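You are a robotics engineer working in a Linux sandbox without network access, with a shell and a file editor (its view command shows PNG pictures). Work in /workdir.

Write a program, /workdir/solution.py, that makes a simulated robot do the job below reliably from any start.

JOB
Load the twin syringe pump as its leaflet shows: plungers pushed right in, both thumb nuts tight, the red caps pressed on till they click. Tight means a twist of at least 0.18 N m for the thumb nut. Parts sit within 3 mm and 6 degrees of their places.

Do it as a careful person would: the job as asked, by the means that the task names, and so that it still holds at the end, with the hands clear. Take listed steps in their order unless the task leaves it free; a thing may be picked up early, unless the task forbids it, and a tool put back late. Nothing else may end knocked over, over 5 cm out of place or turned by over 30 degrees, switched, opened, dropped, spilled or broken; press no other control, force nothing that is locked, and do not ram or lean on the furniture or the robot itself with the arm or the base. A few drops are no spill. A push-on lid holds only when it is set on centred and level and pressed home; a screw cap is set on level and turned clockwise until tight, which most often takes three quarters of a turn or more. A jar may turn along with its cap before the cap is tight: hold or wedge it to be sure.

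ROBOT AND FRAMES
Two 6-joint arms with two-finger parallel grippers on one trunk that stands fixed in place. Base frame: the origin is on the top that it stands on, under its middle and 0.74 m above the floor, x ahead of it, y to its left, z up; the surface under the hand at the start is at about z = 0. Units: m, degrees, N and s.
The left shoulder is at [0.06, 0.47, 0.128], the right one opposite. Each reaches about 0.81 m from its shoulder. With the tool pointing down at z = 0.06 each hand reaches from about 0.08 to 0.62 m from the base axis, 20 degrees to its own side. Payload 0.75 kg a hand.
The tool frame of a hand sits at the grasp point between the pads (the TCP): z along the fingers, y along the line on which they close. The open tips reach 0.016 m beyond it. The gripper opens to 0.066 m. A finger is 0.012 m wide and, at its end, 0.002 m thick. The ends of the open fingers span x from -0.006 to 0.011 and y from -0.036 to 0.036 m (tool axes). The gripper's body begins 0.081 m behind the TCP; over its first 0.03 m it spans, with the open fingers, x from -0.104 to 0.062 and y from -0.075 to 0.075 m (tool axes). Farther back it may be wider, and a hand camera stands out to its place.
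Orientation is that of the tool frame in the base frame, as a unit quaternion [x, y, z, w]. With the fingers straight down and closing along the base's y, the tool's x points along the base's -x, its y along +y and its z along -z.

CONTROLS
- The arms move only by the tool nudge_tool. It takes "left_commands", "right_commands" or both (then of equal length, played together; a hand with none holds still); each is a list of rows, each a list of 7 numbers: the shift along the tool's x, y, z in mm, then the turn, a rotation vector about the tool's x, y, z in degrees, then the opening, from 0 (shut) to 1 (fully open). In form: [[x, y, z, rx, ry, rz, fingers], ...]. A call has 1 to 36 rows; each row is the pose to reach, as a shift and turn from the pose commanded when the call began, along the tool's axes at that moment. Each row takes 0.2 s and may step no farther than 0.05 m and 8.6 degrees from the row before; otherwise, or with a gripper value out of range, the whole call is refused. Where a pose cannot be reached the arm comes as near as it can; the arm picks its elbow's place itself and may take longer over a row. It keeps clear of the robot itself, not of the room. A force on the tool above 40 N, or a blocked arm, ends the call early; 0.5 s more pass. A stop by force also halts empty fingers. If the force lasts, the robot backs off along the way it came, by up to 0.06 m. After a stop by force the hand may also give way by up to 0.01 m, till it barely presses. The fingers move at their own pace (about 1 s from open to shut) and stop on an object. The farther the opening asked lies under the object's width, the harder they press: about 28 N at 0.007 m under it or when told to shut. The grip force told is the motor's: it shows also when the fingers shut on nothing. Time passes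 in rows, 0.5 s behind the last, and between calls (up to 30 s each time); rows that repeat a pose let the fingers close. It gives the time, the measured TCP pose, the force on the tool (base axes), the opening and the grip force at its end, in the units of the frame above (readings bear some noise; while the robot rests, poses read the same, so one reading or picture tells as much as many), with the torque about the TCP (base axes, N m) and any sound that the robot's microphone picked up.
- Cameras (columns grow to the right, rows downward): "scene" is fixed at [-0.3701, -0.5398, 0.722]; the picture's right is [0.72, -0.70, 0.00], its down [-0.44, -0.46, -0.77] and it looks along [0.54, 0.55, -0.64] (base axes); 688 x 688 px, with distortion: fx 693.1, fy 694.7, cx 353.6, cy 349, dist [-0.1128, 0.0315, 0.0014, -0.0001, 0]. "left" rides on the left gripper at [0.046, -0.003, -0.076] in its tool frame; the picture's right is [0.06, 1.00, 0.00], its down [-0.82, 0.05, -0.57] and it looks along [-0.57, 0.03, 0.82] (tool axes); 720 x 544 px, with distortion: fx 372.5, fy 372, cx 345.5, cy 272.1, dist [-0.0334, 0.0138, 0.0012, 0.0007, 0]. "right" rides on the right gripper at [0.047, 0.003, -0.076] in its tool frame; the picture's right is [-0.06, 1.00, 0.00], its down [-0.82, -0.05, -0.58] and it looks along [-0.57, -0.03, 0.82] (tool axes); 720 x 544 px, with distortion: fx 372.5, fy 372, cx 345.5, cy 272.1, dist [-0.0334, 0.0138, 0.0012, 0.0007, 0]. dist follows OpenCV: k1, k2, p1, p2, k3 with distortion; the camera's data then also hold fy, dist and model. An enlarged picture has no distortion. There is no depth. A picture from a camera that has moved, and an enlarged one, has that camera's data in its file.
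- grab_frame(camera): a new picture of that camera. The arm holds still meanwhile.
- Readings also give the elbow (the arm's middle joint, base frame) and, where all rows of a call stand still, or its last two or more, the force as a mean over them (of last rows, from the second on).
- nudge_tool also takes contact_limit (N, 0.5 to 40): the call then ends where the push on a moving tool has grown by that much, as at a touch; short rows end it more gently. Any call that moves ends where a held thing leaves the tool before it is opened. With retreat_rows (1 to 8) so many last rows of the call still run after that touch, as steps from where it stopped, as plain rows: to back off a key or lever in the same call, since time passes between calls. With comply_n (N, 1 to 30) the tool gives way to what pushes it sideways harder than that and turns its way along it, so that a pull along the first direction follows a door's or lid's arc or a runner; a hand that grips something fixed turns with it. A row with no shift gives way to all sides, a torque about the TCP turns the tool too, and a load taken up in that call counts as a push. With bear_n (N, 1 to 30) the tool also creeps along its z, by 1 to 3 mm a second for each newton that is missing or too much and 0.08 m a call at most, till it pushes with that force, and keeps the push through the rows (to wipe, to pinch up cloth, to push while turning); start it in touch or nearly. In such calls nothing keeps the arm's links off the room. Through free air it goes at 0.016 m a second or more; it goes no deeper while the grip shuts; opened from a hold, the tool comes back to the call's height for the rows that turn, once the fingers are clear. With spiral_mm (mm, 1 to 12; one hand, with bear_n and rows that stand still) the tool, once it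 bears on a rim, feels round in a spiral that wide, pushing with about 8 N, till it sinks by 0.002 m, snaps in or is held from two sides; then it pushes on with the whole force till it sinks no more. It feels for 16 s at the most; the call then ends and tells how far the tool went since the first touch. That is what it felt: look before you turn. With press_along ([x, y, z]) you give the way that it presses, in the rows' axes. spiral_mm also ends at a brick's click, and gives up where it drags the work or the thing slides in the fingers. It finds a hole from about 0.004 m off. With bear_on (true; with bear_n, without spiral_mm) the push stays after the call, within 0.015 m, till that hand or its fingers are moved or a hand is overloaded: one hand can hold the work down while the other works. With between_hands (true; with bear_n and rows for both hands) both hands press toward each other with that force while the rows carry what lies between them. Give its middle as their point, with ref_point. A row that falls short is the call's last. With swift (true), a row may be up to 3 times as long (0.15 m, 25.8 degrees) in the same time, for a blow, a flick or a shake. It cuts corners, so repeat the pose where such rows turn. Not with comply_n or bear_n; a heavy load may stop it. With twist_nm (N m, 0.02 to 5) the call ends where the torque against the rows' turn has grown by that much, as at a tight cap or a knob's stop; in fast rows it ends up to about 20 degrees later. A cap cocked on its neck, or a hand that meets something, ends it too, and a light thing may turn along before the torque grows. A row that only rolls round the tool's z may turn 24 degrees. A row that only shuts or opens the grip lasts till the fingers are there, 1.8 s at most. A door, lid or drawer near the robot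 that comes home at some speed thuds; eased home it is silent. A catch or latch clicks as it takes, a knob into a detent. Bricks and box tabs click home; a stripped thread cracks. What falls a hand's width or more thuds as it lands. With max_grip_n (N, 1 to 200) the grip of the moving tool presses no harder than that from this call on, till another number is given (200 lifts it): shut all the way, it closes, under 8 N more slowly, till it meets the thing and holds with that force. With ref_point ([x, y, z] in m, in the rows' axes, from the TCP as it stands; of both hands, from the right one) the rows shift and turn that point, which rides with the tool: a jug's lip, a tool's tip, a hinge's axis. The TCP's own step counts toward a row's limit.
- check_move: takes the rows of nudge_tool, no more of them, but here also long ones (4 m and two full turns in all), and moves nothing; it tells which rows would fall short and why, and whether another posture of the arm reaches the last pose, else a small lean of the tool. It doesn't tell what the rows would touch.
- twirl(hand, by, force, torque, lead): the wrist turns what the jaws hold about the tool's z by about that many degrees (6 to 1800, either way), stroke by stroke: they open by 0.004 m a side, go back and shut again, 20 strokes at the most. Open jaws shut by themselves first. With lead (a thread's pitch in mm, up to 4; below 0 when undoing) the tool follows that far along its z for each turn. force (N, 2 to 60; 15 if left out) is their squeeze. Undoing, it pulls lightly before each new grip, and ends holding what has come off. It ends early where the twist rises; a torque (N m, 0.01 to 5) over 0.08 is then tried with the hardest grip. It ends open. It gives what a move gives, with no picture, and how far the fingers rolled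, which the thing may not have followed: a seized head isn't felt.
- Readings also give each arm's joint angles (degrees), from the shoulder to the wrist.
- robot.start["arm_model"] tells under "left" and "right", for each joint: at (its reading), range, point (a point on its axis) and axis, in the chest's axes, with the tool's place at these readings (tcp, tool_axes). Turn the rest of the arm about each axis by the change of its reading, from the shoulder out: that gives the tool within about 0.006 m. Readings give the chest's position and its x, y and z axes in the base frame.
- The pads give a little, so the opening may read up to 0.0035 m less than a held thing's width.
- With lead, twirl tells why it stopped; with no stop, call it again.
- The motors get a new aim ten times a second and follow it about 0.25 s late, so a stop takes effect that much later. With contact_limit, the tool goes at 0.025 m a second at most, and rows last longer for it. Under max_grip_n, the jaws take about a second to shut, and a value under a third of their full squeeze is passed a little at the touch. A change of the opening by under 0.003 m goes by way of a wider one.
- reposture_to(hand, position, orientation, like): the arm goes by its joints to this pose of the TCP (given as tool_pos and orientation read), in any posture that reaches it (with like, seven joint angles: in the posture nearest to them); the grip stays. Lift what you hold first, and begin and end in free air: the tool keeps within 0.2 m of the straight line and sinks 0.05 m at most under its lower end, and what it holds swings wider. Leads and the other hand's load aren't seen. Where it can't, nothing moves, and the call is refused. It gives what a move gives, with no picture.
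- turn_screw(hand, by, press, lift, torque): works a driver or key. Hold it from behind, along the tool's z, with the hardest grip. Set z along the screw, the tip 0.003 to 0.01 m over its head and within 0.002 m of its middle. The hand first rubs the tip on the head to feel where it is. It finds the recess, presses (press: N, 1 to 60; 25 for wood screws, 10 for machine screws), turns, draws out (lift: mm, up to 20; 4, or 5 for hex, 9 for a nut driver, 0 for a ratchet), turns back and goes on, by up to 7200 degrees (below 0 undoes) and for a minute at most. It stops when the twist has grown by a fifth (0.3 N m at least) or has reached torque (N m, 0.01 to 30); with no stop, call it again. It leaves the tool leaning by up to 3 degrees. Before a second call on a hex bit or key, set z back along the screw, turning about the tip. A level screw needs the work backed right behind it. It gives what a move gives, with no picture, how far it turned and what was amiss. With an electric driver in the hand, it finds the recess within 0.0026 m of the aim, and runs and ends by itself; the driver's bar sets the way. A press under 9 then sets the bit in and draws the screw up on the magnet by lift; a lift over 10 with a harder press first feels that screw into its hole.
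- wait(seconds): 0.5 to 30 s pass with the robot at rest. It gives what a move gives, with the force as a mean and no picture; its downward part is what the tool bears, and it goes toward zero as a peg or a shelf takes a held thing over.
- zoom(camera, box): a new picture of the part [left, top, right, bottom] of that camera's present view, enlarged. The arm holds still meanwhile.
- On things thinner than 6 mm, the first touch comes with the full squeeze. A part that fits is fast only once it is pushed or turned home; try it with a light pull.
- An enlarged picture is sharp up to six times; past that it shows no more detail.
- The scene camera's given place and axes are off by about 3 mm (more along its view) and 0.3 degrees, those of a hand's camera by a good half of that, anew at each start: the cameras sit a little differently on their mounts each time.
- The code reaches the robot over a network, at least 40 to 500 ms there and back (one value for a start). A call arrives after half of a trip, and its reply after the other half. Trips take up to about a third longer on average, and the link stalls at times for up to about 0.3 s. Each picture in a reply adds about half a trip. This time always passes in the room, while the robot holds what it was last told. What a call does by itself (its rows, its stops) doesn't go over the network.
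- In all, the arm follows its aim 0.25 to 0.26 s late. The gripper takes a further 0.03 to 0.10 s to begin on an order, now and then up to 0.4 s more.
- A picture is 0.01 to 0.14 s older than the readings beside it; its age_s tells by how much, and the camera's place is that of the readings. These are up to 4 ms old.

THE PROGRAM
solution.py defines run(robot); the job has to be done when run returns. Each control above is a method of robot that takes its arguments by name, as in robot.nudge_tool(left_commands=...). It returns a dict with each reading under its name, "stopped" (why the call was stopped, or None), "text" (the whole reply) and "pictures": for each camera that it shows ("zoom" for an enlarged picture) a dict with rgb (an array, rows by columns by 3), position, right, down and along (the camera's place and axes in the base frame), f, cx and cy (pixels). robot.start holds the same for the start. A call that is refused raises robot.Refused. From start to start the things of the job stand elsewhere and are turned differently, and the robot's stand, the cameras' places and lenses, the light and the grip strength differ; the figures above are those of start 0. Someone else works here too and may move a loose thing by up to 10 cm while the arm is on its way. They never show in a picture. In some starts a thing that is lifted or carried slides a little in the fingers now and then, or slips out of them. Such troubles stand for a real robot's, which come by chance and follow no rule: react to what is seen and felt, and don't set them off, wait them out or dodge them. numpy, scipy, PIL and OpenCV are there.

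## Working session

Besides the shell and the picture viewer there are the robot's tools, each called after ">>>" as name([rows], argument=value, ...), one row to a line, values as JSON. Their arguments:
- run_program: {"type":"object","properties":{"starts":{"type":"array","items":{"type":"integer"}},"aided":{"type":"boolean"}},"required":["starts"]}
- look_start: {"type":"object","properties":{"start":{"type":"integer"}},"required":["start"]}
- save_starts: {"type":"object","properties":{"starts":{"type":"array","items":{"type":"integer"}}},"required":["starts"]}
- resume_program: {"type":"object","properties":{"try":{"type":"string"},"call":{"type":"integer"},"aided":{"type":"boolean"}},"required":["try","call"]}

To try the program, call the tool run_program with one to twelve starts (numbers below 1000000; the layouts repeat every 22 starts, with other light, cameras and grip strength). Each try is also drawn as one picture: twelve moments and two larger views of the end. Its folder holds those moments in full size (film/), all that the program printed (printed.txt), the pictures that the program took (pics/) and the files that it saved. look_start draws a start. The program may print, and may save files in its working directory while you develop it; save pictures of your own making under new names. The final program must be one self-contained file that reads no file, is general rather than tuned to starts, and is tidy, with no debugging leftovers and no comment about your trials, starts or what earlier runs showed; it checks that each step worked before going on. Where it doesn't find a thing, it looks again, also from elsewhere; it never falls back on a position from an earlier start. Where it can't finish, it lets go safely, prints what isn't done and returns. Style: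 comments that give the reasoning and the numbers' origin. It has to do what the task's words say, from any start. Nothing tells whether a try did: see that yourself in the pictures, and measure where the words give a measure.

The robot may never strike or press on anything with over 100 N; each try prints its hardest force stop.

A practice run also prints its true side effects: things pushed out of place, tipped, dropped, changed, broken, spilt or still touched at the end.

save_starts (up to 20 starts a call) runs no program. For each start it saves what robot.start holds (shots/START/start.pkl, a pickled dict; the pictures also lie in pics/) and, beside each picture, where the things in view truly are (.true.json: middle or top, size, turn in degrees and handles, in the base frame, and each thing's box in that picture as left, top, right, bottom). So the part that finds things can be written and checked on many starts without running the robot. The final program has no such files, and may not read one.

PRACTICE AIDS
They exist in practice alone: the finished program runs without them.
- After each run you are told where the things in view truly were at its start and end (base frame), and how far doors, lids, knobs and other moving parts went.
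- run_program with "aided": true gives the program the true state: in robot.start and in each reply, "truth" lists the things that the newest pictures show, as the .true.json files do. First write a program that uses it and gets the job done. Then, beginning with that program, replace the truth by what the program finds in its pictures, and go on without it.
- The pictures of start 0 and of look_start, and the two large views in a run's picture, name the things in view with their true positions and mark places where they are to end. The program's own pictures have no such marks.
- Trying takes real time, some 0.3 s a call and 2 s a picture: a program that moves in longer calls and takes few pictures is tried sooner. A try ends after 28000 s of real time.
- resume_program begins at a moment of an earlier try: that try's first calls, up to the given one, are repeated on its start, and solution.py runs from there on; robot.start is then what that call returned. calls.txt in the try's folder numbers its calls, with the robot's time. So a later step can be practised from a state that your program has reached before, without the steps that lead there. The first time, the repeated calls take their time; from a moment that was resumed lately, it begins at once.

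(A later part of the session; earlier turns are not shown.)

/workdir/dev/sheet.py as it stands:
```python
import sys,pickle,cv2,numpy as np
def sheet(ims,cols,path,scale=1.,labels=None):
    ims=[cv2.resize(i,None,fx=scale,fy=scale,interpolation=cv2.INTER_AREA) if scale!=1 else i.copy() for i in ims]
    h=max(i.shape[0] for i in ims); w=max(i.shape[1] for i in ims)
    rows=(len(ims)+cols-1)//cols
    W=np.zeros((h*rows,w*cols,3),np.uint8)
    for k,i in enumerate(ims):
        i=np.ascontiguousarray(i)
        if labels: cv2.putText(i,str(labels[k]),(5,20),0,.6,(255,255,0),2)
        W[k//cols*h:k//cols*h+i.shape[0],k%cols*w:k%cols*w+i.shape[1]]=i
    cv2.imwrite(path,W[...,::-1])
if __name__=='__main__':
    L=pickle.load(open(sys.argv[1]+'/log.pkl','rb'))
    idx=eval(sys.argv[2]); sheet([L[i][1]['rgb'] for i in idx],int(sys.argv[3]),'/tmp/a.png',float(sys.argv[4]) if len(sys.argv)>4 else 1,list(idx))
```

>>> run_program(starts=[110,111,112,113,114,115,116,117,118,119,120,127])

```text
start 110: the program ran to its end; ended at 1382 s after 856 calls; force stops 0; side effects: none; picture: runs/049_start110/film.png
truly, at the start (base frame, m): syringe pump middle [0.18, 0.12, 0.056], turned -90.0 degrees; syringe barrel middle [0.08, -0.114, 0.029], turned -95.0 degrees; plunger middle [0.185, -0.116, 0.029], turned -94.0 degrees; syringe barrel middle [0.13, -0.113, 0.029], turned -93.0 degrees; plunger middle [0.235, -0.116, 0.029], turned -78.0 degrees; clamp bar middle [-0.011, -0.247, 0.005], turned -135.0 degrees; pusher yoke middle [0.332, -0.216, 0.017], turned 94.0 degrees; tip cap middle [0.08, -0.225, 0.029], turned 0.0 degrees; thumb nut middle [0.161, -0.234, 0.017], turned -99.0 degrees; tip cap middle [0.125, -0.225, 0.029], turned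 0.0 degrees; thumb nut middle [0.256, -0.271, 0.017], turned 79.0 degrees; red collection tube middle [0.355, -0.552, 0.043], turned -90.0 degrees; green collection tube middle [0.399, -0.552, 0.043], turned -90.0 degrees; blue collection tube middle [0.311, -0.552, 0.043], turned -90.0 degrees; vacuum gauge middle [0.449, -0.552, 0.03], turned -90.0 degrees; yellow collection tube middle [0.267, -0.552, 0.043], turned -90.0 degrees
truly, at the end (base frame, m): syringe pump middle [0.18, 0.117, 0.056], turned -90.0 degrees; syringe barrel middle [0.214, 0.162, 0.082], turned -103.0 degrees; plunger middle [0.146, 0.131, 0.081], turned -93.0 degrees; syringe barrel middle [0.146, 0.162, 0.082], turned -99.0 degrees; plunger middle [0.214, 0.131, 0.081], turned -94.0 degrees; clamp bar middle [0.18, 0.13, 0.096], turned -90.0 degrees; pusher yoke middle [0.18, 0.06, 0.083], turned -91.0 degrees; tip cap middle [0.214, 0.214, 0.082], turned -180.0 degrees; thumb nut middle [0.18, 0.129, 0.107], turned -28.0 degrees; tip cap middle [0.146, 0.215, 0.082], turned -1.0 degrees; thumb nut middle [0.179, 0.051, 0.108], turned 70.0 degrees; red collection tube middle [0.355, -0.552, 0.043], turned -90.0 degrees; blue collection tube middle [0.311, -0.552, 0.043], turned -90.0 degrees; extraction cartridge middle [0.355, -0.598, 0.043], turned -90.0 degrees; green collection tube middle [0.399, -0.552, 0.043], turned -90.0 degrees; extraction cartridge middle [0.313, -0.599, 0.043], turned -90.0 degrees

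start 111: the program ran to its end; ended at 1312 s after 809 calls; force stops 0; side effects: none; picture: runs/049_start111/film.png
truly, at the start (base frame, m): syringe pump middle [0.18, 0.12, 0.056], turned -90.0 degrees; syringe barrel middle [0.08, -0.114, 0.029], turned -96.0 degrees; plunger middle [0.185, -0.117, 0.029], turned -102.0 degrees; syringe barrel middle [0.13, -0.114, 0.029], turned -94.0 degrees; plunger middle [0.235, -0.117, 0.029], turned -87.0 degrees; clamp bar middle [0.065, -0.335, 0.015], turned 134.0 degrees; pusher yoke middle [0.221, -0.421, 0.017], turned 69.0 degrees; tip cap middle [0.08, -0.225, 0.029], turned 0.0 degrees; thumb nut middle [0.168, -0.226, 0.017], turned -76.0 degrees; tip cap middle [0.125, -0.225, 0.029], turned 0.0 degrees; thumb nut middle [0.326, -0.27, 0.007], turned 10.0 degrees; green collection tube middle [0.399, -0.552, 0.043], turned -90.0 degrees; red collection tube middle [0.355, -0.552, 0.043], turned -90.0 degrees; vacuum gauge middle [0.449, -0.552, 0.03], turned -90.0 degrees; extraction cartridge middle [0.399, -0.6, 0.043], turned -90.0 degrees; extraction cartridge middle [0.355, -0.598, 0.043], turned -90.0 degrees
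truly, at the end (base frame, m): syringe pump middle [0.18, 0.12, 0.056], turned -90.0 degrees; syringe barrel middle [0.214, 0.164, 0.082], turned -99.0 degrees; plunger middle [0.146, 0.133, 0.081], turned -92.0 degrees; syringe barrel middle [0.146, 0.164, 0.082], turned -97.0 degrees; plunger middle [0.214, 0.133, 0.081], turned -93.0 degrees; clamp bar middle [0.18, 0.132, 0.096], turned -90.0 degrees; pusher yoke middle [0.18, 0.062, 0.083], turned -91.0 degrees; tip cap middle [0.214, 0.217, 0.082], turned 0.0 degrees; thumb nut middle [0.18, 0.132, 0.107], turned -117.0 degrees; tip cap middle [0.146, 0.217, 0.082], turned 0.0 degrees; thumb nut middle [0.18, 0.054, 0.108], turned 149.0 degrees; blue collection tube middle [0.311, -0.552, 0.043], turned -90.0 degrees; red collection tube middle [0.355, -0.552, 0.043], turned -90.0 degrees; yellow collection tube middle [0.267, -0.552, 0.043], turned -90.0 degrees; extraction cartridge middle [0.313, -0.599, 0.043], turned -90.0 degrees; extraction cartridge middle [0.355, -0.598, 0.043], turned -90.0 degrees

start 112: the program ran to its end; ended at 1163 s after 857 calls; force stops 0; side effects: none; picture: runs/049_start112/film.png
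truly, at the start (base frame, m): syringe pump middle [0.18, 0.12, 0.056], turned -90.0 degrees; syringe barrel middle [0.112, -0.102, 0.029], turned -97.0 degrees; plunger middle [0.217, -0.108, 0.029], turned -101.0 degrees; syringe barrel middle [0.162, -0.104, 0.029], turned -95.0 degrees; plunger middle [0.267, -0.11, 0.029], turned -79.0 degrees; clamp bar middle [0.012, -0.29, 0.005], turned -138.0 degrees; pusher yoke middle [0.345, -0.249, 0.017], turned 30.0 degrees; tip cap middle [0.108, -0.213, 0.029], turned -2.0 degrees; thumb nut middle [0.213, -0.217, 0.017], turned 88.0 degrees; tip cap middle [0.153, -0.215, 0.029], turned -2.0 degrees; thumb nut middle [0.314, -0.159, 0.007], turned -81.0 degrees; red collection tube middle [0.355, -0.552, 0.043], turned -90.0 degrees; green collection tube middle [0.399, -0.552, 0.043], turned -90.0 degrees; blue collection tube middle [0.311, -0.552, 0.043], turned -90.0 degrees; vacuum gauge middle [0.449, -0.552, 0.03], turned -90.0 degrees; yellow collection tube middle [0.267, -0.552, 0.043], turned -90.0 degrees
truly, at the end (base frame, m): syringe pump middle [0.18, 0.12, 0.056], turned -90.0 degrees; syringe barrel middle [0.214, 0.164, 0.082], turned -99.0 degrees; plunger middle [0.146, 0.133, 0.081], turned -92.0 degrees; syringe barrel middle [0.146, 0.164, 0.082], turned -97.0 degrees; plunger middle [0.214, 0.133, 0.081], turned -93.0 degrees; clamp bar middle [0.181, 0.132, 0.096], turned -90.0 degrees; pusher yoke middle [0.18, 0.062, 0.083], turned -90.0 degrees; tip cap middle [0.214, 0.217, 0.082], turned -1.0 degrees; thumb nut middle [0.18, 0.054, 0.108], turned 87.0 degrees; tip cap middle [0.146, 0.217, 0.082], turned 0.0 degrees; thumb nut middle [0.18, 0.132, 0.107], turned 88.0 degrees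; blue collection tube middle [0.311, -0.552, 0.043], turned -90.0 degrees; red collection tube middle [0.355, -0.552, 0.043], turned -90.0 degrees; yellow collection tube middle [0.267, -0.552, 0.043], turned -90.0 degrees; extraction cartridge middle [0.313, -0.599, 0.043], turned -90.0 degrees; extraction cartridge middle [0.355, -0.598, 0.043], turned -90.0 degrees

start 113: the program ran to its end; ended at 1131 s after 816 calls; force stops 0; side effects: none; picture: runs/049_start113/film.png
truly, at the start (base frame, m): syringe pump middle [0.18, 0.12, 0.056], turned -90.0 degrees; syringe barrel middle [0.084, -0.107, 0.029], turned -94.0 degrees; plunger middle [0.189, -0.109, 0.029], turned -89.0 degrees; syringe barrel middle [0.134, -0.107, 0.029], turned -92.0 degrees; plunger middle [0.239, -0.109, 0.029], turned -70.0 degrees; clamp bar middle [0.096, -0.285, 0.015], turned -57.0 degrees; pusher yoke middle [0.238, -0.377, 0.025], turned -126.0 degrees; tip cap middle [0.085, -0.218, 0.029], turned 0.0 degrees; thumb nut middle [0.19, -0.218, 0.017], turned 90.0 degrees; tip cap middle [0.13, -0.218, 0.029], turned 0.0 degrees; thumb nut middle [0.269, -0.239, 0.017], turned -164.0 degrees; blue collection tube middle [0.311, -0.552, 0.043], turned -90.0 degrees; red collection tube middle [0.355, -0.552, 0.043], turned -90.0 degrees; extraction cartridge middle [0.313, -0.599, 0.043], turned -90.0 degrees; extraction cartridge middle [0.355, -0.598, 0.043], turned -90.0 degrees; yellow collection tube middle [0.267, -0.552, 0.043], turned -90.0 degrees
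truly, at the end (base frame, m): syringe pump middle [0.18, 0.12, 0.056], turned -90.0 degrees; syringe barrel middle [0.214, 0.164, 0.082], turned -93.0 degrees; plunger middle [0.146, 0.133, 0.081], turned -91.0 degrees; syringe barrel middle [0.146, 0.164, 0.082], turned -92.0 degrees; plunger middle [0.214, 0.132, 0.081], turned -91.0 degrees; clamp bar middle [0.18, 0.132, 0.096], turned 90.0 degrees; pusher yoke middle [0.179, 0.062, 0.083], turned -90.0 degrees; tip cap middle [0.214, 0.216, 0.082], turned -1.0 degrees; thumb nut middle [0.18, 0.132, 0.107], turned 55.0 degrees; tip cap middle [0.146, 0.217, 0.082], turned 0.0 degrees; thumb nut middle [0.18, 0.054, 0.108], turned -173.0 degrees; blue collection tube middle [0.311, -0.552, 0.043], turned -90.0 degrees; red collection tube middle [0.355, -0.552, 0.043], turned -90.0 degrees; yellow collection tube middle [0.267, -0.552, 0.043], turned -90.0 degrees; extraction cartridge middle [0.313, -0.599, 0.043], turned -90.0 degrees; extraction cartridge middle [0.355, -0.598, 0.043], turned -90.0 degrees

start 114: the program ran to its end; ended at 1190 s after 827 calls; force stops 0; side effects: none; picture: runs/049_start114/film.png
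truly, at the start (base frame, m): syringe pump middle [0.18, 0.12, 0.056], turned -90.0 degrees; syringe barrel middle [0.08, -0.114, 0.029], turned -95.0 degrees; plunger middle [0.185, -0.117, 0.029], turned -107.0 degrees; syringe barrel middle [0.13, -0.114, 0.029], turned -94.0 degrees; plunger middle [0.235, -0.117, 0.029], turned -89.0 degrees; clamp bar middle [0.012, -0.285, 0.01], turned 122.0 degrees; pusher yoke middle [0.145, -0.325, 0.027], turned 165.0 degrees; tip cap middle [0.08, -0.225, 0.029], turned 0.0 degrees; thumb nut middle [0.185, -0.225, 0.017], turned 90.0 degrees; tip cap middle [0.125, -0.225, 0.029], turned 0.0 degrees; thumb nut middle [0.316, -0.311, 0.007], turned 150.0 degrees; green collection tube middle [0.399, -0.552, 0.043], turned -90.0 degrees; red collection tube middle [0.355, -0.552, 0.043], turned -90.0 degrees; vacuum gauge middle [0.449, -0.552, 0.03], turned -90.0 degrees; extraction cartridge middle [0.399, -0.6, 0.043], turned -90.0 degrees; blue collection tube middle [0.311, -0.552, 0.043], turned -90.0 degrees
truly, at the end (base frame, m): syringe pump middle [0.18, 0.119, 0.056], turned -90.0 degrees; syringe barrel middle [0.214, 0.162, 0.082], turned -88.0 degrees; plunger middle [0.146, 0.131, 0.081], turned -92.0 degrees; syringe barrel middle [0.146, 0.162, 0.082], turned -96.0 degrees; plunger middle [0.214, 0.131, 0.081], turned -89.0 degrees; clamp bar middle [0.181, 0.131, 0.096], turned -91.0 degrees; pusher yoke middle [0.179, 0.06, 0.083], turned -91.0 degrees; tip cap middle [0.214, 0.215, 0.082], turned -180.0 degrees; thumb nut middle [0.18, 0.131, 0.107], turned -1.0 degrees; tip cap middle [0.146, 0.215, 0.082], turned -1.0 degrees; thumb nut middle [0.18, 0.053, 0.108], turned 172.0 degrees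; blue collection tube middle [0.311, -0.552, 0.043], turned -90.0 degrees; red collection tube middle [0.355, -0.552, 0.043], turned -90.0 degrees; yellow collection tube middle [0.267, -0.552, 0.043], turned -90.0 degrees; extraction cartridge middle [0.313, -0.599, 0.043], turned -90.0 degrees; extraction cartridge middle [0.355, -0.598, 0.043], turned -90.0 degrees

start 115: the program ran to its end; ended at 1139 s after 855 calls; force stops 0; side effects: none; picture: runs/049_start115/film.png
truly, at the start (base frame, m): syringe pump middle [0.18, 0.22, 0.056], turned -90.0 degrees; syringe barrel middle [0.09, -0.001, 0.029], turned -96.0 degrees; plunger middle [0.195, -0.005, 0.029], turned -102.0 degrees; syringe barrel middle [0.14, -0.001, 0.029], turned -94.0 degrees; plunger middle [0.245, -0.005, 0.029], turned -86.0 degrees; clamp bar middle [0.086, -0.185, 0.015], turned -47.0 degrees; pusher yoke middle [0.214, -0.33, 0.017], turned 66.0 degrees; tip cap middle [0.089, -0.113, 0.029], turned 0.0 degrees; thumb nut middle [0.194, -0.113, 0.017], turned 90.0 degrees; tip cap middle [0.134, -0.113, 0.029], turned 0.0 degrees; thumb nut middle [0.331, -0.102, 0.007], turned -61.0 degrees; syringe pump leaflet middle [0.467, 0.109, 0.133], turned -90.0 degrees; parts board middle [0.169, -0.093, 0.013], turned -90.0 degrees; blue collection tube middle [0.311, -0.452, 0.043], turned -90.0 degrees; red collection tube middle [0.355, -0.452, 0.043], turned -90.0 degrees; green collection tube middle [0.399, -0.452, 0.043], turned -90.0 degrees
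truly, at the end (base frame, m): syringe pump middle [0.178, 0.223, 0.056], turned -91.0 degrees; syringe barrel middle [0.213, 0.266, 0.082], turned -95.0 degrees; plunger middle [0.145, 0.237, 0.081], turned -91.0 degrees; syringe barrel middle [0.145, 0.268, 0.082], turned -93.0 degrees; plunger middle [0.213, 0.235, 0.081], turned -92.0 degrees; clamp bar middle [0.179, 0.235, 0.096], turned 89.0 degrees; pusher yoke middle [0.178, 0.165, 0.083], turned -91.0 degrees; tip cap middle [0.214, 0.319, 0.082], turned -1.0 degrees; thumb nut middle [0.179, 0.235, 0.107], turned 41.0 degrees; tip cap middle [0.146, 0.321, 0.082], turned -1.0 degrees; thumb nut middle [0.177, 0.157, 0.108], turned -161.0 degrees; extraction cartridge middle [0.313, -0.499, 0.043], turned -90.0 degrees; extraction cartridge middle [0.355, -0.498, 0.043], turned -90.0 degrees; extraction cartridge middle [0.269, -0.499, 0.043], turned -90.0 degrees; extraction cartridge middle [0.399, -0.5, 0.043], turned -90.0 degrees; blue collection tube middle [0.311, -0.452, 0.043], turned -90.0 degrees

start 116: the program ran to its end; ended at 1512 s after 970 calls; force stops 0; side effects: none; picture: runs/049_start116/film.png
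truly, at the start (base frame, m): syringe pump middle [0.18, 0.12, 0.056], turned -90.0 degrees; syringe barrel middle [0.089, -0.131, 0.029], turned -92.0 degrees; plunger middle [0.194, -0.13, 0.029], turned -81.0 degrees; syringe barrel middle [0.139, -0.129, 0.029], turned -91.0 degrees; plunger middle [0.244, -0.129, 0.029], turned -65.0 degrees; clamp bar middle [-0.01, -0.182, 0.005], turned -76.0 degrees; pusher yoke middle [0.249, -0.395, 0.025], turned 51.0 degrees; tip cap middle [0.092, -0.242, 0.029], turned 2.0 degrees; thumb nut middle [0.189, -0.228, 0.017], turned 13.0 degrees; tip cap middle [0.137, -0.241, 0.029], turned 2.0 degrees; thumb nut middle [0.297, -0.178, 0.007], turned 17.0 degrees; parts board middle [0.172, -0.22, 0.013], turned -88.0 degrees; yellow collection tube middle [0.267, -0.552, 0.043], turned -90.0 degrees; blue collection tube middle [0.311, -0.552, 0.043], turned -90.0 degrees; red collection tube middle [0.355, -0.552, 0.043], turned -90.0 degrees; green collection tube middle [0.399, -0.552, 0.043], turned -90.0 degrees
truly, at the end (base frame, m): syringe pump middle [0.18, 0.119, 0.056], turned -90.0 degrees; syringe barrel middle [0.214, 0.163, 0.082], turned -94.0 degrees; plunger middle [0.146, 0.132, 0.081], turned -91.0 degrees; syringe barrel middle [0.146, 0.163, 0.082], turned -95.0 degrees; plunger middle [0.214, 0.132, 0.081], turned -91.0 degrees; clamp bar middle [0.18, 0.132, 0.096], turned -90.0 degrees; pusher yoke middle [0.18, 0.062, 0.083], turned -90.0 degrees; tip cap middle [0.214, 0.216, 0.082], turned -1.0 degrees; thumb nut middle [0.18, 0.053, 0.108], turned -13.0 degrees; tip cap middle [0.146, 0.216, 0.082], turned -180.0 degrees; thumb nut middle [0.18, 0.131, 0.107], turned -86.0 degrees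; blue collection tube middle [0.311, -0.552, 0.043], turned -90.0 degrees; red collection tube middle [0.355, -0.552, 0.043], turned -90.0 degrees; yellow collection tube middle [0.267, -0.552, 0.043], turned -90.0 degrees; extraction cartridge middle [0.313, -0.599, 0.043], turned -90.0 degrees; extraction cartridge middle [0.355, -0.598, 0.043], turned -90.0 degrees
trying again: the picture does not show the clamp bar as expected
trying again: the picture does not show the clamp bar as expected
trying again: there is no free way for the right arm

start 117: the program ran to its end; ended at 1461 s after 840 calls; force stops 0; side effects: none; picture: runs/049_start117/film.png
truly, at the start (base frame, m): syringe pump middle [0.18, 0.12, 0.056], turned -90.0 degrees; syringe barrel middle [0.08, -0.114, 0.029], turned -95.0 degrees; plunger middle [0.185, -0.117, 0.029], turned -94.0 degrees; syringe barrel middle [0.13, -0.114, 0.029], turned -93.0 degrees; plunger middle [0.235, -0.117, 0.029], turned -77.0 degrees; clamp bar middle [-0.01, -0.246, 0.005], turned -59.0 degrees; pusher yoke middle [0.33, -0.188, 0.017], turned 88.0 degrees; tip cap middle [0.08, -0.225, 0.029], turned 0.0 degrees; thumb nut middle [0.185, -0.225, 0.017], turned 90.0 degrees; tip cap middle [0.125, -0.225, 0.029], turned 0.0 degrees; thumb nut middle [0.259, -0.26, 0.017], turned 108.0 degrees; syringe pump leaflet middle [0.436, 0.156, 0.133], turned -90.0 degrees; parts board middle [0.16, -0.205, 0.013], turned -90.0 degrees; blue collection tube middle [0.311, -0.552, 0.043], turned -90.0 degrees; yellow collection tube middle [0.267, -0.552, 0.043], turned -90.0 degrees; red collection tube middle [0.355, -0.552, 0.043], turned -90.0 degrees
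truly, at the end (base frame, m): syringe pump middle [0.18, 0.12, 0.056], turned -90.0 degrees; syringe barrel middle [0.214, 0.164, 0.082], turned -78.0 degrees; plunger middle [0.146, 0.132, 0.081], turned -90.0 degrees; syringe barrel middle [0.146, 0.164, 0.082], turned -92.0 degrees; plunger middle [0.214, 0.133, 0.081], turned -87.0 degrees; clamp bar middle [0.18, 0.131, 0.096], turned 90.0 degrees; pusher yoke middle [0.181, 0.062, 0.083], turned -90.0 degrees; tip cap middle [0.214, 0.217, 0.082], turned 0.0 degrees; thumb nut middle [0.18, 0.132, 0.107], turned 56.0 degrees; tip cap middle [0.146, 0.217, 0.082], turned 0.0 degrees; thumb nut middle [0.18, 0.054, 0.108], turned 96.0 degrees; blue collection tube middle [0.311, -0.552, 0.043], turned -90.0 degrees; red collection tube middle [0.355, -0.552, 0.043], turned -90.0 degrees; yellow collection tube middle [0.267, -0.552, 0.043], turned -90.0 degrees; extraction cartridge middle [0.313, -0.599, 0.043], turned -90.0 degrees; extraction cartridge middle [0.355, -0.598, 0.043], turned -90.0 degrees

start 118: the program ran to its end; ended at 1286 s after 828 calls; force stops 0; side effects: none; picture: runs/049_start118/film.png
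truly, at the start (base frame, m): syringe pump middle [0.18, 0.12, 0.056], turned -90.0 degrees; syringe barrel middle [0.08, -0.114, 0.029], turned -94.0 degrees; plunger middle [0.185, -0.116, 0.029], turned -93.0 degrees; syringe barrel middle [0.13, -0.113, 0.029], turned -93.0 degrees; plunger middle [0.235, -0.116, 0.029], turned -74.0 degrees; clamp bar middle [0.097, -0.34, 0.015], turned 96.0 degrees; pusher yoke middle [0.24, -0.417, 0.022], turned 179.0 degrees; tip cap middle [0.08, -0.225, 0.029], turned 0.0 degrees; thumb nut middle [0.167, -0.217, 0.017], turned -65.0 degrees; tip cap middle [0.125, -0.225, 0.029], turned 0.0 degrees; thumb nut middle [0.281, -0.325, 0.009], turned 28.0 degrees; parts board middle [0.16, -0.205, 0.013], turned -90.0 degrees; yellow collection tube middle [0.267, -0.552, 0.043], turned -90.0 degrees; blue collection tube middle [0.311, -0.552, 0.043], turned -90.0 degrees; red collection tube middle [0.355, -0.552, 0.043], turned -90.0 degrees; green collection tube middle [0.399, -0.552, 0.043], turned -90.0 degrees
truly, at the end (base frame, m): syringe pump middle [0.18, 0.12, 0.056], turned -90.0 degrees; syringe barrel middle [0.214, 0.164, 0.082], turned -90.0 degrees; plunger middle [0.146, 0.133, 0.081], turned -91.0 degrees; syringe barrel middle [0.146, 0.164, 0.082], turned -92.0 degrees; plunger middle [0.214, 0.133, 0.081], turned -90.0 degrees; clamp bar middle [0.181, 0.132, 0.096], turned 90.0 degrees; pusher yoke middle [0.181, 0.062, 0.083], turned -90.0 degrees; tip cap middle [0.214, 0.217, 0.082], turned 0.0 degrees; thumb nut middle [0.18, 0.132, 0.107], turned -109.0 degrees; tip cap middle [0.146, 0.217, 0.082], turned 0.0 degrees; thumb nut middle [0.18, 0.054, 0.108], turned 136.0 degrees; blue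 collection tube middle [0.311, -0.552, 0.043], turned -90.0 degrees; red collection tube middle [0.355, -0.552, 0.043], turned -90.0 degrees; extraction cartridge middle [0.313, -0.599, 0.043], turned -90.0 degrees; extraction cartridge middle [0.355, -0.598, 0.043], turned -90.0 degrees; yellow collection tube middle [0.267, -0.552, 0.043], turned -90.0 degrees

start 119: the program ran to its end; ended at 3170 s after 1496 calls; force stops 1, the hardest at 40 N; side effects: sp nut1 on the floor; picture: runs/049_start119/film.png
truly, at the start (base frame, m): syringe pump middle [0.18, 0.12, 0.056], turned -90.0 degrees; syringe barrel middle [0.08, -0.114, 0.029], turned -94.0 degrees; plunger middle [0.185, -0.117, 0.029], turned -86.0 degrees; syringe barrel middle [0.13, -0.114, 0.029], turned -93.0 degrees; plunger middle [0.235, -0.117, 0.029], turned -65.0 degrees; clamp bar middle [-0.017, -0.298, 0.005], turned 170.0 degrees; pusher yoke middle [0.297, -0.217, 0.022], turned -8.0 degrees; tip cap middle [0.08, -0.225, 0.029], turned 0.0 degrees; thumb nut middle [0.185, -0.225, 0.017], turned 90.0 degrees; tip cap middle [0.125, -0.225, 0.029], turned 0.0 degrees; thumb nut middle [0.313, -0.307, 0.007], turned -123.0 degrees; blue collection tube middle [0.311, -0.552, 0.043], turned -90.0 degrees; yellow collection tube middle [0.267, -0.552, 0.043], turned -90.0 degrees; red collection tube middle [0.355, -0.552, 0.043], turned -90.0 degrees; green collection tube middle [0.399, -0.552, 0.043], turned -90.0 degrees; extraction cartridge middle [0.313, -0.599, 0.043], turned -90.0 degrees
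truly, at the end (base frame, m): syringe pump middle [0.18, 0.12, 0.056], turned -90.0 degrees; syringe barrel middle [0.214, 0.164, 0.082], turned -102.0 degrees; plunger middle [0.146, 0.133, 0.081], turned -91.0 degrees; syringe barrel middle [0.146, 0.164, 0.082], turned -94.0 degrees; plunger middle [0.214, 0.133, 0.081], turned -93.0 degrees; clamp bar middle [0.179, 0.132, 0.096], turned -90.0 degrees; pusher yoke middle [0.179, 0.061, 0.083], turned -90.0 degrees; tip cap middle [0.08, -0.225, 0.029], turned 0.0 degrees; thumb nut middle [0.18, 0.132, 0.107], turned 10.0 degrees; tip cap middle [0.125, -0.225, 0.029], turned 0.0 degrees; red collection tube middle [0.355, -0.552, 0.043], turned -90.0 degrees; blue collection tube middle [0.311, -0.552, 0.043], turned -90.0 degrees; extraction cartridge middle [0.355, -0.598, 0.043], turned -90.0 degrees; extraction cartridge middle [0.313, -0.599, 0.043], turned -90.0 degrees; green collection tube middle [0.399, -0.552, 0.043], turned -90.0 degrees; yellow collection tube middle [0.267, -0.552, 0.043], turned -90.0 degrees
trying again: the picture does not show the clamp bar as expected
trying again: the right arm was stopped on its way: stopped in row 12 (right hand): the held thing left the tool; the commanded pose is now the measured one
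trying again: the picture does not show the thumb nut and the pump as expected
trying again: not found: thumb nut
trying again: not found: thumb nut
trying again: not found: thumb nut
trying again: not found: thumb nut
trying again: not found: thumb nut
trying again: not found: thumb nut
trying again: not found: thumb nut
trying again: not found: thumb nut
trying again: not found: thumb nut
trying again: not found: thumb nut
trying again: not found: thumb nut
giving up: not found: thumb nut
not done: thumb nut
not done: cap
not done: cap

start 120: the program ran to its end; ended at 1177 s after 820 calls; force stops 0; side effects: none; picture: runs/049_start120/film.png
truly, at the start (base frame, m): syringe pump middle [0.18, 0.12, 0.056], turned -90.0 degrees; syringe barrel middle [0.08, -0.114, 0.029], turned -94.0 degrees; plunger middle [0.185, -0.117, 0.029], turned -83.0 degrees; syringe barrel middle [0.13, -0.114, 0.029], turned -93.0 degrees; plunger middle [0.235, -0.117, 0.029], turned -71.0 degrees; clamp bar middle [0.085, -0.292, 0.015], turned 85.0 degrees; pusher yoke middle [0.232, -0.339, 0.027], turned -38.0 degrees; tip cap middle [0.08, -0.225, 0.029], turned 0.0 degrees; thumb nut middle [0.185, -0.225, 0.017], turned 90.0 degrees; tip cap middle [0.125, -0.225, 0.029], turned 0.0 degrees; thumb nut middle [0.308, -0.246, 0.007], turned -35.0 degrees; blue collection tube middle [0.311, -0.552, 0.043], turned -90.0 degrees; yellow collection tube middle [0.267, -0.552, 0.043], turned -90.0 degrees; red collection tube middle [0.355, -0.552, 0.043], turned -90.0 degrees; extraction cartridge middle [0.313, -0.599, 0.043], turned -90.0 degrees; extraction cartridge middle [0.269, -0.599, 0.043], turned -90.0 degrees
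truly, at the end (base frame, m): syringe pump middle [0.18, 0.12, 0.056], turned -90.0 degrees; syringe barrel middle [0.214, 0.164, 0.082], turned -106.0 degrees; plunger middle [0.146, 0.133, 0.081], turned -92.0 degrees; syringe barrel middle [0.146, 0.164, 0.082], turned -97.0 degrees; plunger middle [0.214, 0.133, 0.081], turned -95.0 degrees; clamp bar middle [0.181, 0.132, 0.096], turned -90.0 degrees; pusher yoke middle [0.18, 0.062, 0.083], turned -90.0 degrees; tip cap middle [0.214, 0.217, 0.082], turned 0.0 degrees; thumb nut middle [0.18, 0.132, 0.107], turned 55.0 degrees; tip cap middle [0.146, 0.217, 0.082], turned -180.0 degrees; thumb nut middle [0.18, 0.054, 0.108], turned -79.0 degrees; blue collection tube middle [0.311, -0.552, 0.043], turned -90.0 degrees; red collection tube middle [0.355, -0.552, 0.043], turned -90.0 degrees; yellow collection tube middle [0.267, -0.552, 0.043], turned -90.0 degrees; extraction cartridge middle [0.313, -0.599, 0.043], turned -90.0 degrees; extraction cartridge middle [0.355, -0.598, 0.043], turned -90.0 degrees

start 127: the program ran to its end; ended at 1138 s after 804 calls; force stops 0; side effects: none; picture: runs/049_start127/film.png
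truly, at the start (base frame, m): syringe pump middle [0.18, 0.12, 0.056], turned -90.0 degrees; syringe barrel middle [0.08, -0.114, 0.029], turned -94.0 degrees; plunger middle [0.185, -0.116, 0.029], turned -93.0 degrees; syringe barrel middle [0.13, -0.113, 0.029], turned -93.0 degrees; plunger middle [0.235, -0.116, 0.029], turned -76.0 degrees; clamp bar middle [0.052, -0.327, 0.015], turned -93.0 degrees; pusher yoke middle [0.208, -0.381, 0.025], turned 15.0 degrees; tip cap middle [0.08, -0.225, 0.029], turned 0.0 degrees; thumb nut middle [0.181, -0.234, 0.017], turned 20.0 degrees; tip cap middle [0.125, -0.225, 0.029], turned 0.0 degrees; thumb nut middle [0.297, -0.284, 0.007], turned 176.0 degrees; parts board middle [0.16, -0.205, 0.013], turned -90.0 degrees; yellow collection tube middle [0.267, -0.552, 0.043], turned -90.0 degrees; blue collection tube middle [0.311, -0.552, 0.043], turned -90.0 degrees; red collection tube middle [0.355, -0.552, 0.043], turned -90.0 degrees; green collection tube middle [0.399, -0.552, 0.043], turned -90.0 degrees
truly, at the end (base frame, m): syringe pump middle [0.18, 0.12, 0.056], turned -90.0 degrees; syringe barrel middle [0.214, 0.164, 0.082], turned -129.0 degrees; plunger middle [0.146, 0.133, 0.081], turned -90.0 degrees; syringe barrel middle [0.146, 0.164, 0.082], turned -93.0 degrees; plunger middle [0.214, 0.133, 0.081], turned -102.0 degrees; clamp bar middle [0.181, 0.132, 0.096], turned 91.0 degrees; pusher yoke middle [0.181, 0.062, 0.083], turned -90.0 degrees; tip cap middle [0.214, 0.217, 0.082], turned 0.0 degrees; thumb nut middle [0.18, 0.132, 0.107], turned -9.0 degrees; tip cap middle [0.146, 0.217, 0.082], turned 0.0 degrees; thumb nut middle [0.18, 0.054, 0.108], turned -144.0 degrees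; blue collection tube middle [0.311, -0.552, 0.043], turned -90.0 degrees; red collection tube middle [0.355, -0.552, 0.043], turned -90.0 degrees; yellow collection tube middle [0.267, -0.552, 0.043], turned -90.0 degrees; extraction cartridge middle [0.313, -0.599, 0.043], turned -90.0 degrees; extraction cartridge middle [0.355, -0.598, 0.043], turned -90.0 degrees
trying again: the picture does not show the clamp bar as expected
```

```bash
cd /workdir; cmp solution.py /tmp/solution_049.py && echo same; ls runs/049_start119; cat runs/049_start119/printed.txt | head -60; wc -l runs/049_start119/calls.txt
```

```text
same
calls.txt
film
film.png
pics
printed.txt
solution.py
trying again: the picture does not show the clamp bar as expected
trying again: the right arm was stopped on its way: stopped in row 12 (right hand): the held thing left the tool; the commanded pose is now the measured one
trying again: the picture does not show the thumb nut and the pump as expected
trying again: not found: thumb nut
trying again: not found: thumb nut
trying again: not found: thumb nut
trying again: not found: thumb nut
trying again: not found: thumb nut
trying again: not found: thumb nut
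trying again: not found: thumb nut
trying again: not found: thumb nut
trying again: not found: thumb nut
trying again: not found: thumb nut
trying again: not found: thumb nut
giving up: not found: thumb nut
not done: thumb nut
not done: cap
not done: cap
1496 runs/049_start119/calls.txt
```

View /workdir/runs/049_start119/film.png

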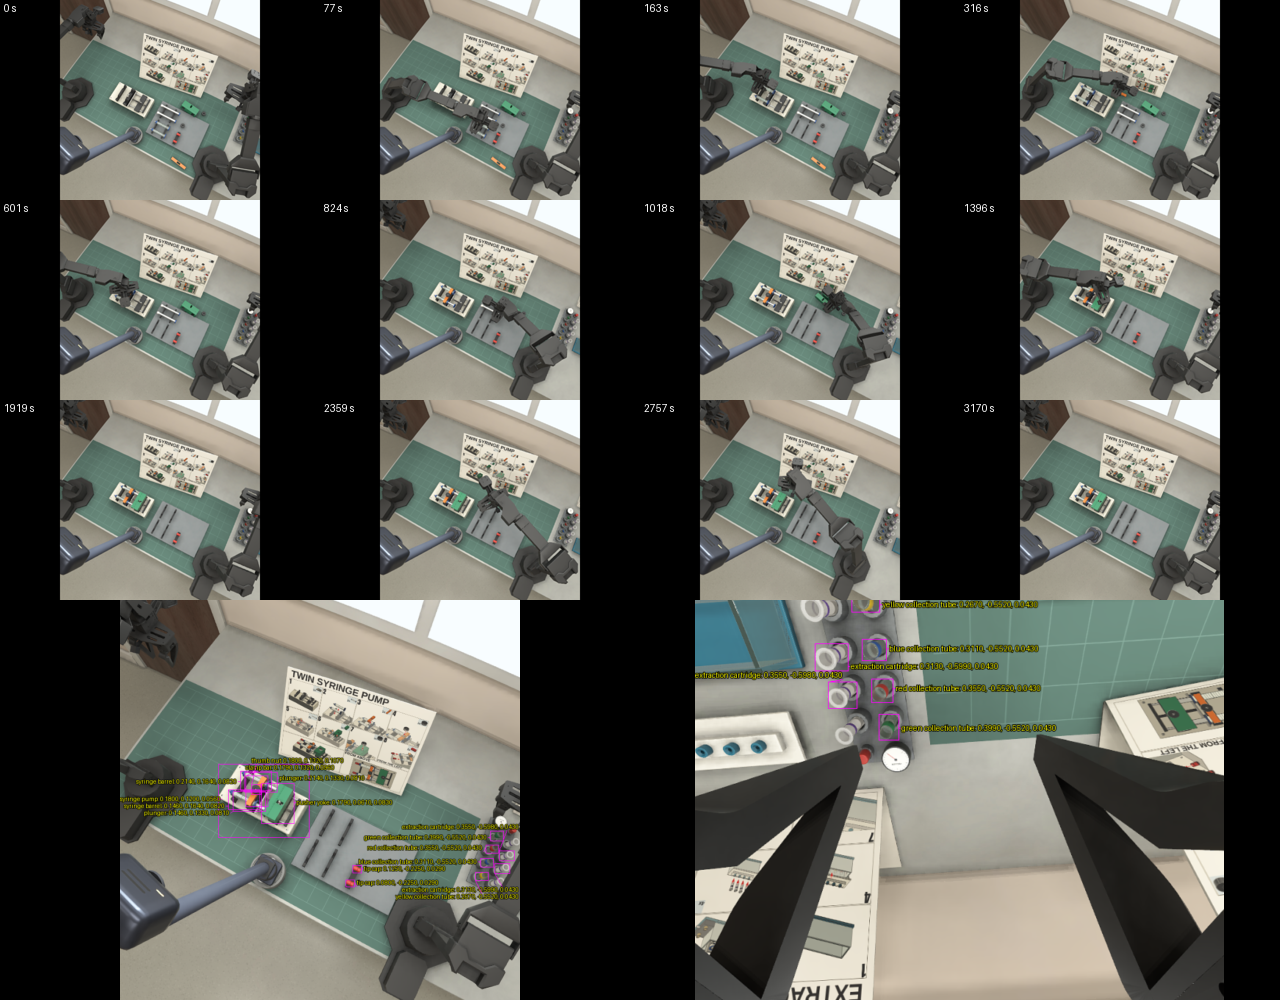

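```bash
cd /workdir; head -5 runs/049_start119/calls.txt | cut -c1-300; grep -n -i -E "stopp|left the tool|thud|twirl|click" runs/049_start119/calls.txt | cut -c1-260 | tail -60
```

```text
1 1.2 s nudge_tool
2 3.9 s nudge_tool
3 5.2 s nudge_tool
4 7.0 s nudge_tool
5 9.3 s nudge_tool
```

```bash
cd /workdir; cat dev/p.py; wc -l src/*
```

```text
# p.py RUN cols scale id id ...  (pics/ of a clean run) -> /tmp/a.png
import sys,glob,cv2
sys.path.insert(0,'/workdir/dev')
from sheet import sheet
d=sorted(glob.glob('/workdir/runs/'+sys.argv[1]+'*'))[-1]; ids=[int(i) for i in sys.argv[4:]]
sheet([cv2.imread(f'{d}/pics/{i:03d}_zoom.png')[...,::-1] for i in ids],int(sys.argv[2]),'/tmp/a.png',float(sys.argv[3]),ids)
   165 src/10_geometry.py
   195 src/20_models.py
   292 src/30_vision.py
    86 src/35_belief.py
   289 src/40_arm.py
   161 src/45_world.py
   336 src/50_plan.py
   190 src/55_find.py
   258 src/60_task.py
   264 src/70_job.py
  2236 total
```

```bash
cd /workdir; awk '$2>1150 && $2<1560' runs/049_start119/calls.txt | tr '\n' ';' | sed 's/nudge_tool/n/g; s/ s / /g' | fold -w 200; echo; ls runs/049_start119/pics | wc -l; ls runs/049_start119/pics | head -8; cat runs/049_start119/pics/$(ls runs/049_start119/pics | grep json | sed -n 100p)
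```

```text
641 1151.5 n;642 1151.9 zoom;643 1154.1 n;644 1155.4 n;645 1157.1 n;646 1158.8 n;647 1160.5 n;648 1162.2 n;649 1163.9 n;650 1165.5 n;651 1167.0 n;652 1169.3 n;653 1170.8 n;654 1176.0 n;655 1176.4 zoom
;656 1179.5 n;657 1181.9 n;658 1182.4 zoom;659 1184.2 n;660 1188.6 n;661 1189.0 zoom;662 1191.2 n;663 1191.6 zoom;664 1193.6 n;665 1195.7 n;666 1197.6 n;667 1198.0 zoom;668 1200.2 n;669 1202.0 n;670 1
204.5 n;671 1205.0 zoom;672 1210.9 n;673 1211.4 zoom;674 1213.4 n;675 1213.9 zoom;676 1215.4 n;677 1217.3 n;678 1217.7 zoom;679 1219.8 n;680 1221.6 n;681 1223.3 n;682 1225.1 n;683 1226.8 n;684 1228.5 
n;685 1230.2 n;686 1232.0 n;687 1233.8 n;688 1235.5 n;689 1237.3 n;690 1239.0 n;691 1240.8 n;692 1242.3 n;693 1242.7 zoom;694 1245.1 n;695 1247.5 n;696 1247.8 zoom;697 1254.1 n;698 1255.7 n;699 1259.8
 n;700 1261.2 n;701 1261.6 zoom;702 1263.6 n;703 1264.0 zoom;704 1265.9 n;705 1267.8 n;706 1269.8 n;707 1271.7 n;708 1273.6 n;709 1274.1 zoom;710 1276.0 n;711 1278.5 n;712 1279.0 zoom;713 1284.2 n;714
 1285.5 n;715 1285.8 zoom;716 1287.8 n;717 1288.2 zoom;718 1289.6 n;719 1290.8 n;720 1292.2 n;721 1294.0 n;722 1295.9 n;723 1297.9 n;724 1298.4 zoom;725 1300.3 n;726 1302.1 n;727 1303.9 n;728 1305.6 n
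;729 1307.3 n;730 1309.0 n;731 1310.7 n;732 1312.5 n;733 1314.2 n;734 1315.9 n;735 1317.6 n;736 1319.3 n;737 1321.0 n;738 1322.5 n;739 1322.8 zoom;740 1324.6 n;741 1327.1 n;742 1328.2 n;743 1329.3 n;7
44 1330.4 n;745 1330.9 zoom;746 1333.1 n;747 1334.3 n;748 1335.5 n;749 1337.4 n;750 1338.9 n;751 1340.0 n;752 1342.7 n;753 1345.2 n;754 1347.2 n;755 1349.7 n;756 1352.4 n;757 1353.6 n;758 1354.0 zoom;
759 1355.4 n;760 1356.5 n;761 1357.6 n;762 1359.5 n;763 1361.0 n;764 1362.1 n;765 1364.7 n;766 1367.2 n;767 1368.7 n;768 1371.4 n;769 1373.9 n;770 1375.0 n;771 1375.3 zoom;772 1378.2 n;773 1384.6 n;77
4 1388.3 n;775 1388.6 zoom;776 1390.4 n;777 1396.0 n;778 1396.4 zoom;779 1403.5 n;780 1404.0 zoom;781 1405.1 zoom;782 1407.7 n;783 1410.8 n;784 1411.3 zoom;785 1413.6 n;786 1417.1 n;787 1417.6 zoom;78
8 1424.0 n;789 1425.4 n;790 1430.9 n;791 1431.3 zoom;792 1434.6 n;793 1437.1 n;794 1437.5 zoom;795 1445.5 n;796 1446.8 n;797 1454.4 n;798 1454.9 zoom;799 1457.7 n;800 1460.2 n;801 1460.6 zoom;802 1468
.6 n;803 1469.0 zoom;804 1470.3 zoom;805 1472.4 n;806 1475.5 n;807 1475.9 zoom;808 1478.3 n;809 1481.4 n;810 1481.8 zoom;811 1484.8 n;812 1488.2 n;813 1488.6 zoom;814 1491.5 n;815 1494.6 n;816 1495.0 
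zoom;817 1498.0 n;818 1501.7 n;819 1502.1 zoom;820 1505.0 n;821 1508.2 n;822 1508.5 zoom;823 1516.0 n;824 1517.4 n;825 1523.2 n;826 1523.6 zoom;827 1526.8 n;828 1529.3 n;829 1529.7 zoom;830 1537.5 n;8
31 1538.0 zoom;832 1539.2 zoom;833 1541.3 n;834 1544.7 n;835 1545.1 zoom;836 1547.9 n;837 1551.2 n;838 1551.7 zoom;839 1554.7 n;840 1558.0 n;841 1558.5 zoom;
834
000_left.json
000_left.png
000_right.json
000_right.png
000_scene.json
000_scene.png
007_zoom.json
007_zoom.png
{"position": [0.1881, 0.0684, 0.3173], "right": [0.6544, 0.7561, 0.0068], "down": [0.5895, -0.5158, 0.6217], "along": [0.4736, -0.4028, -0.7833], "f": 364.9, "cx": 346.5, "cy": 274.3, "age_s": 0.034}
```

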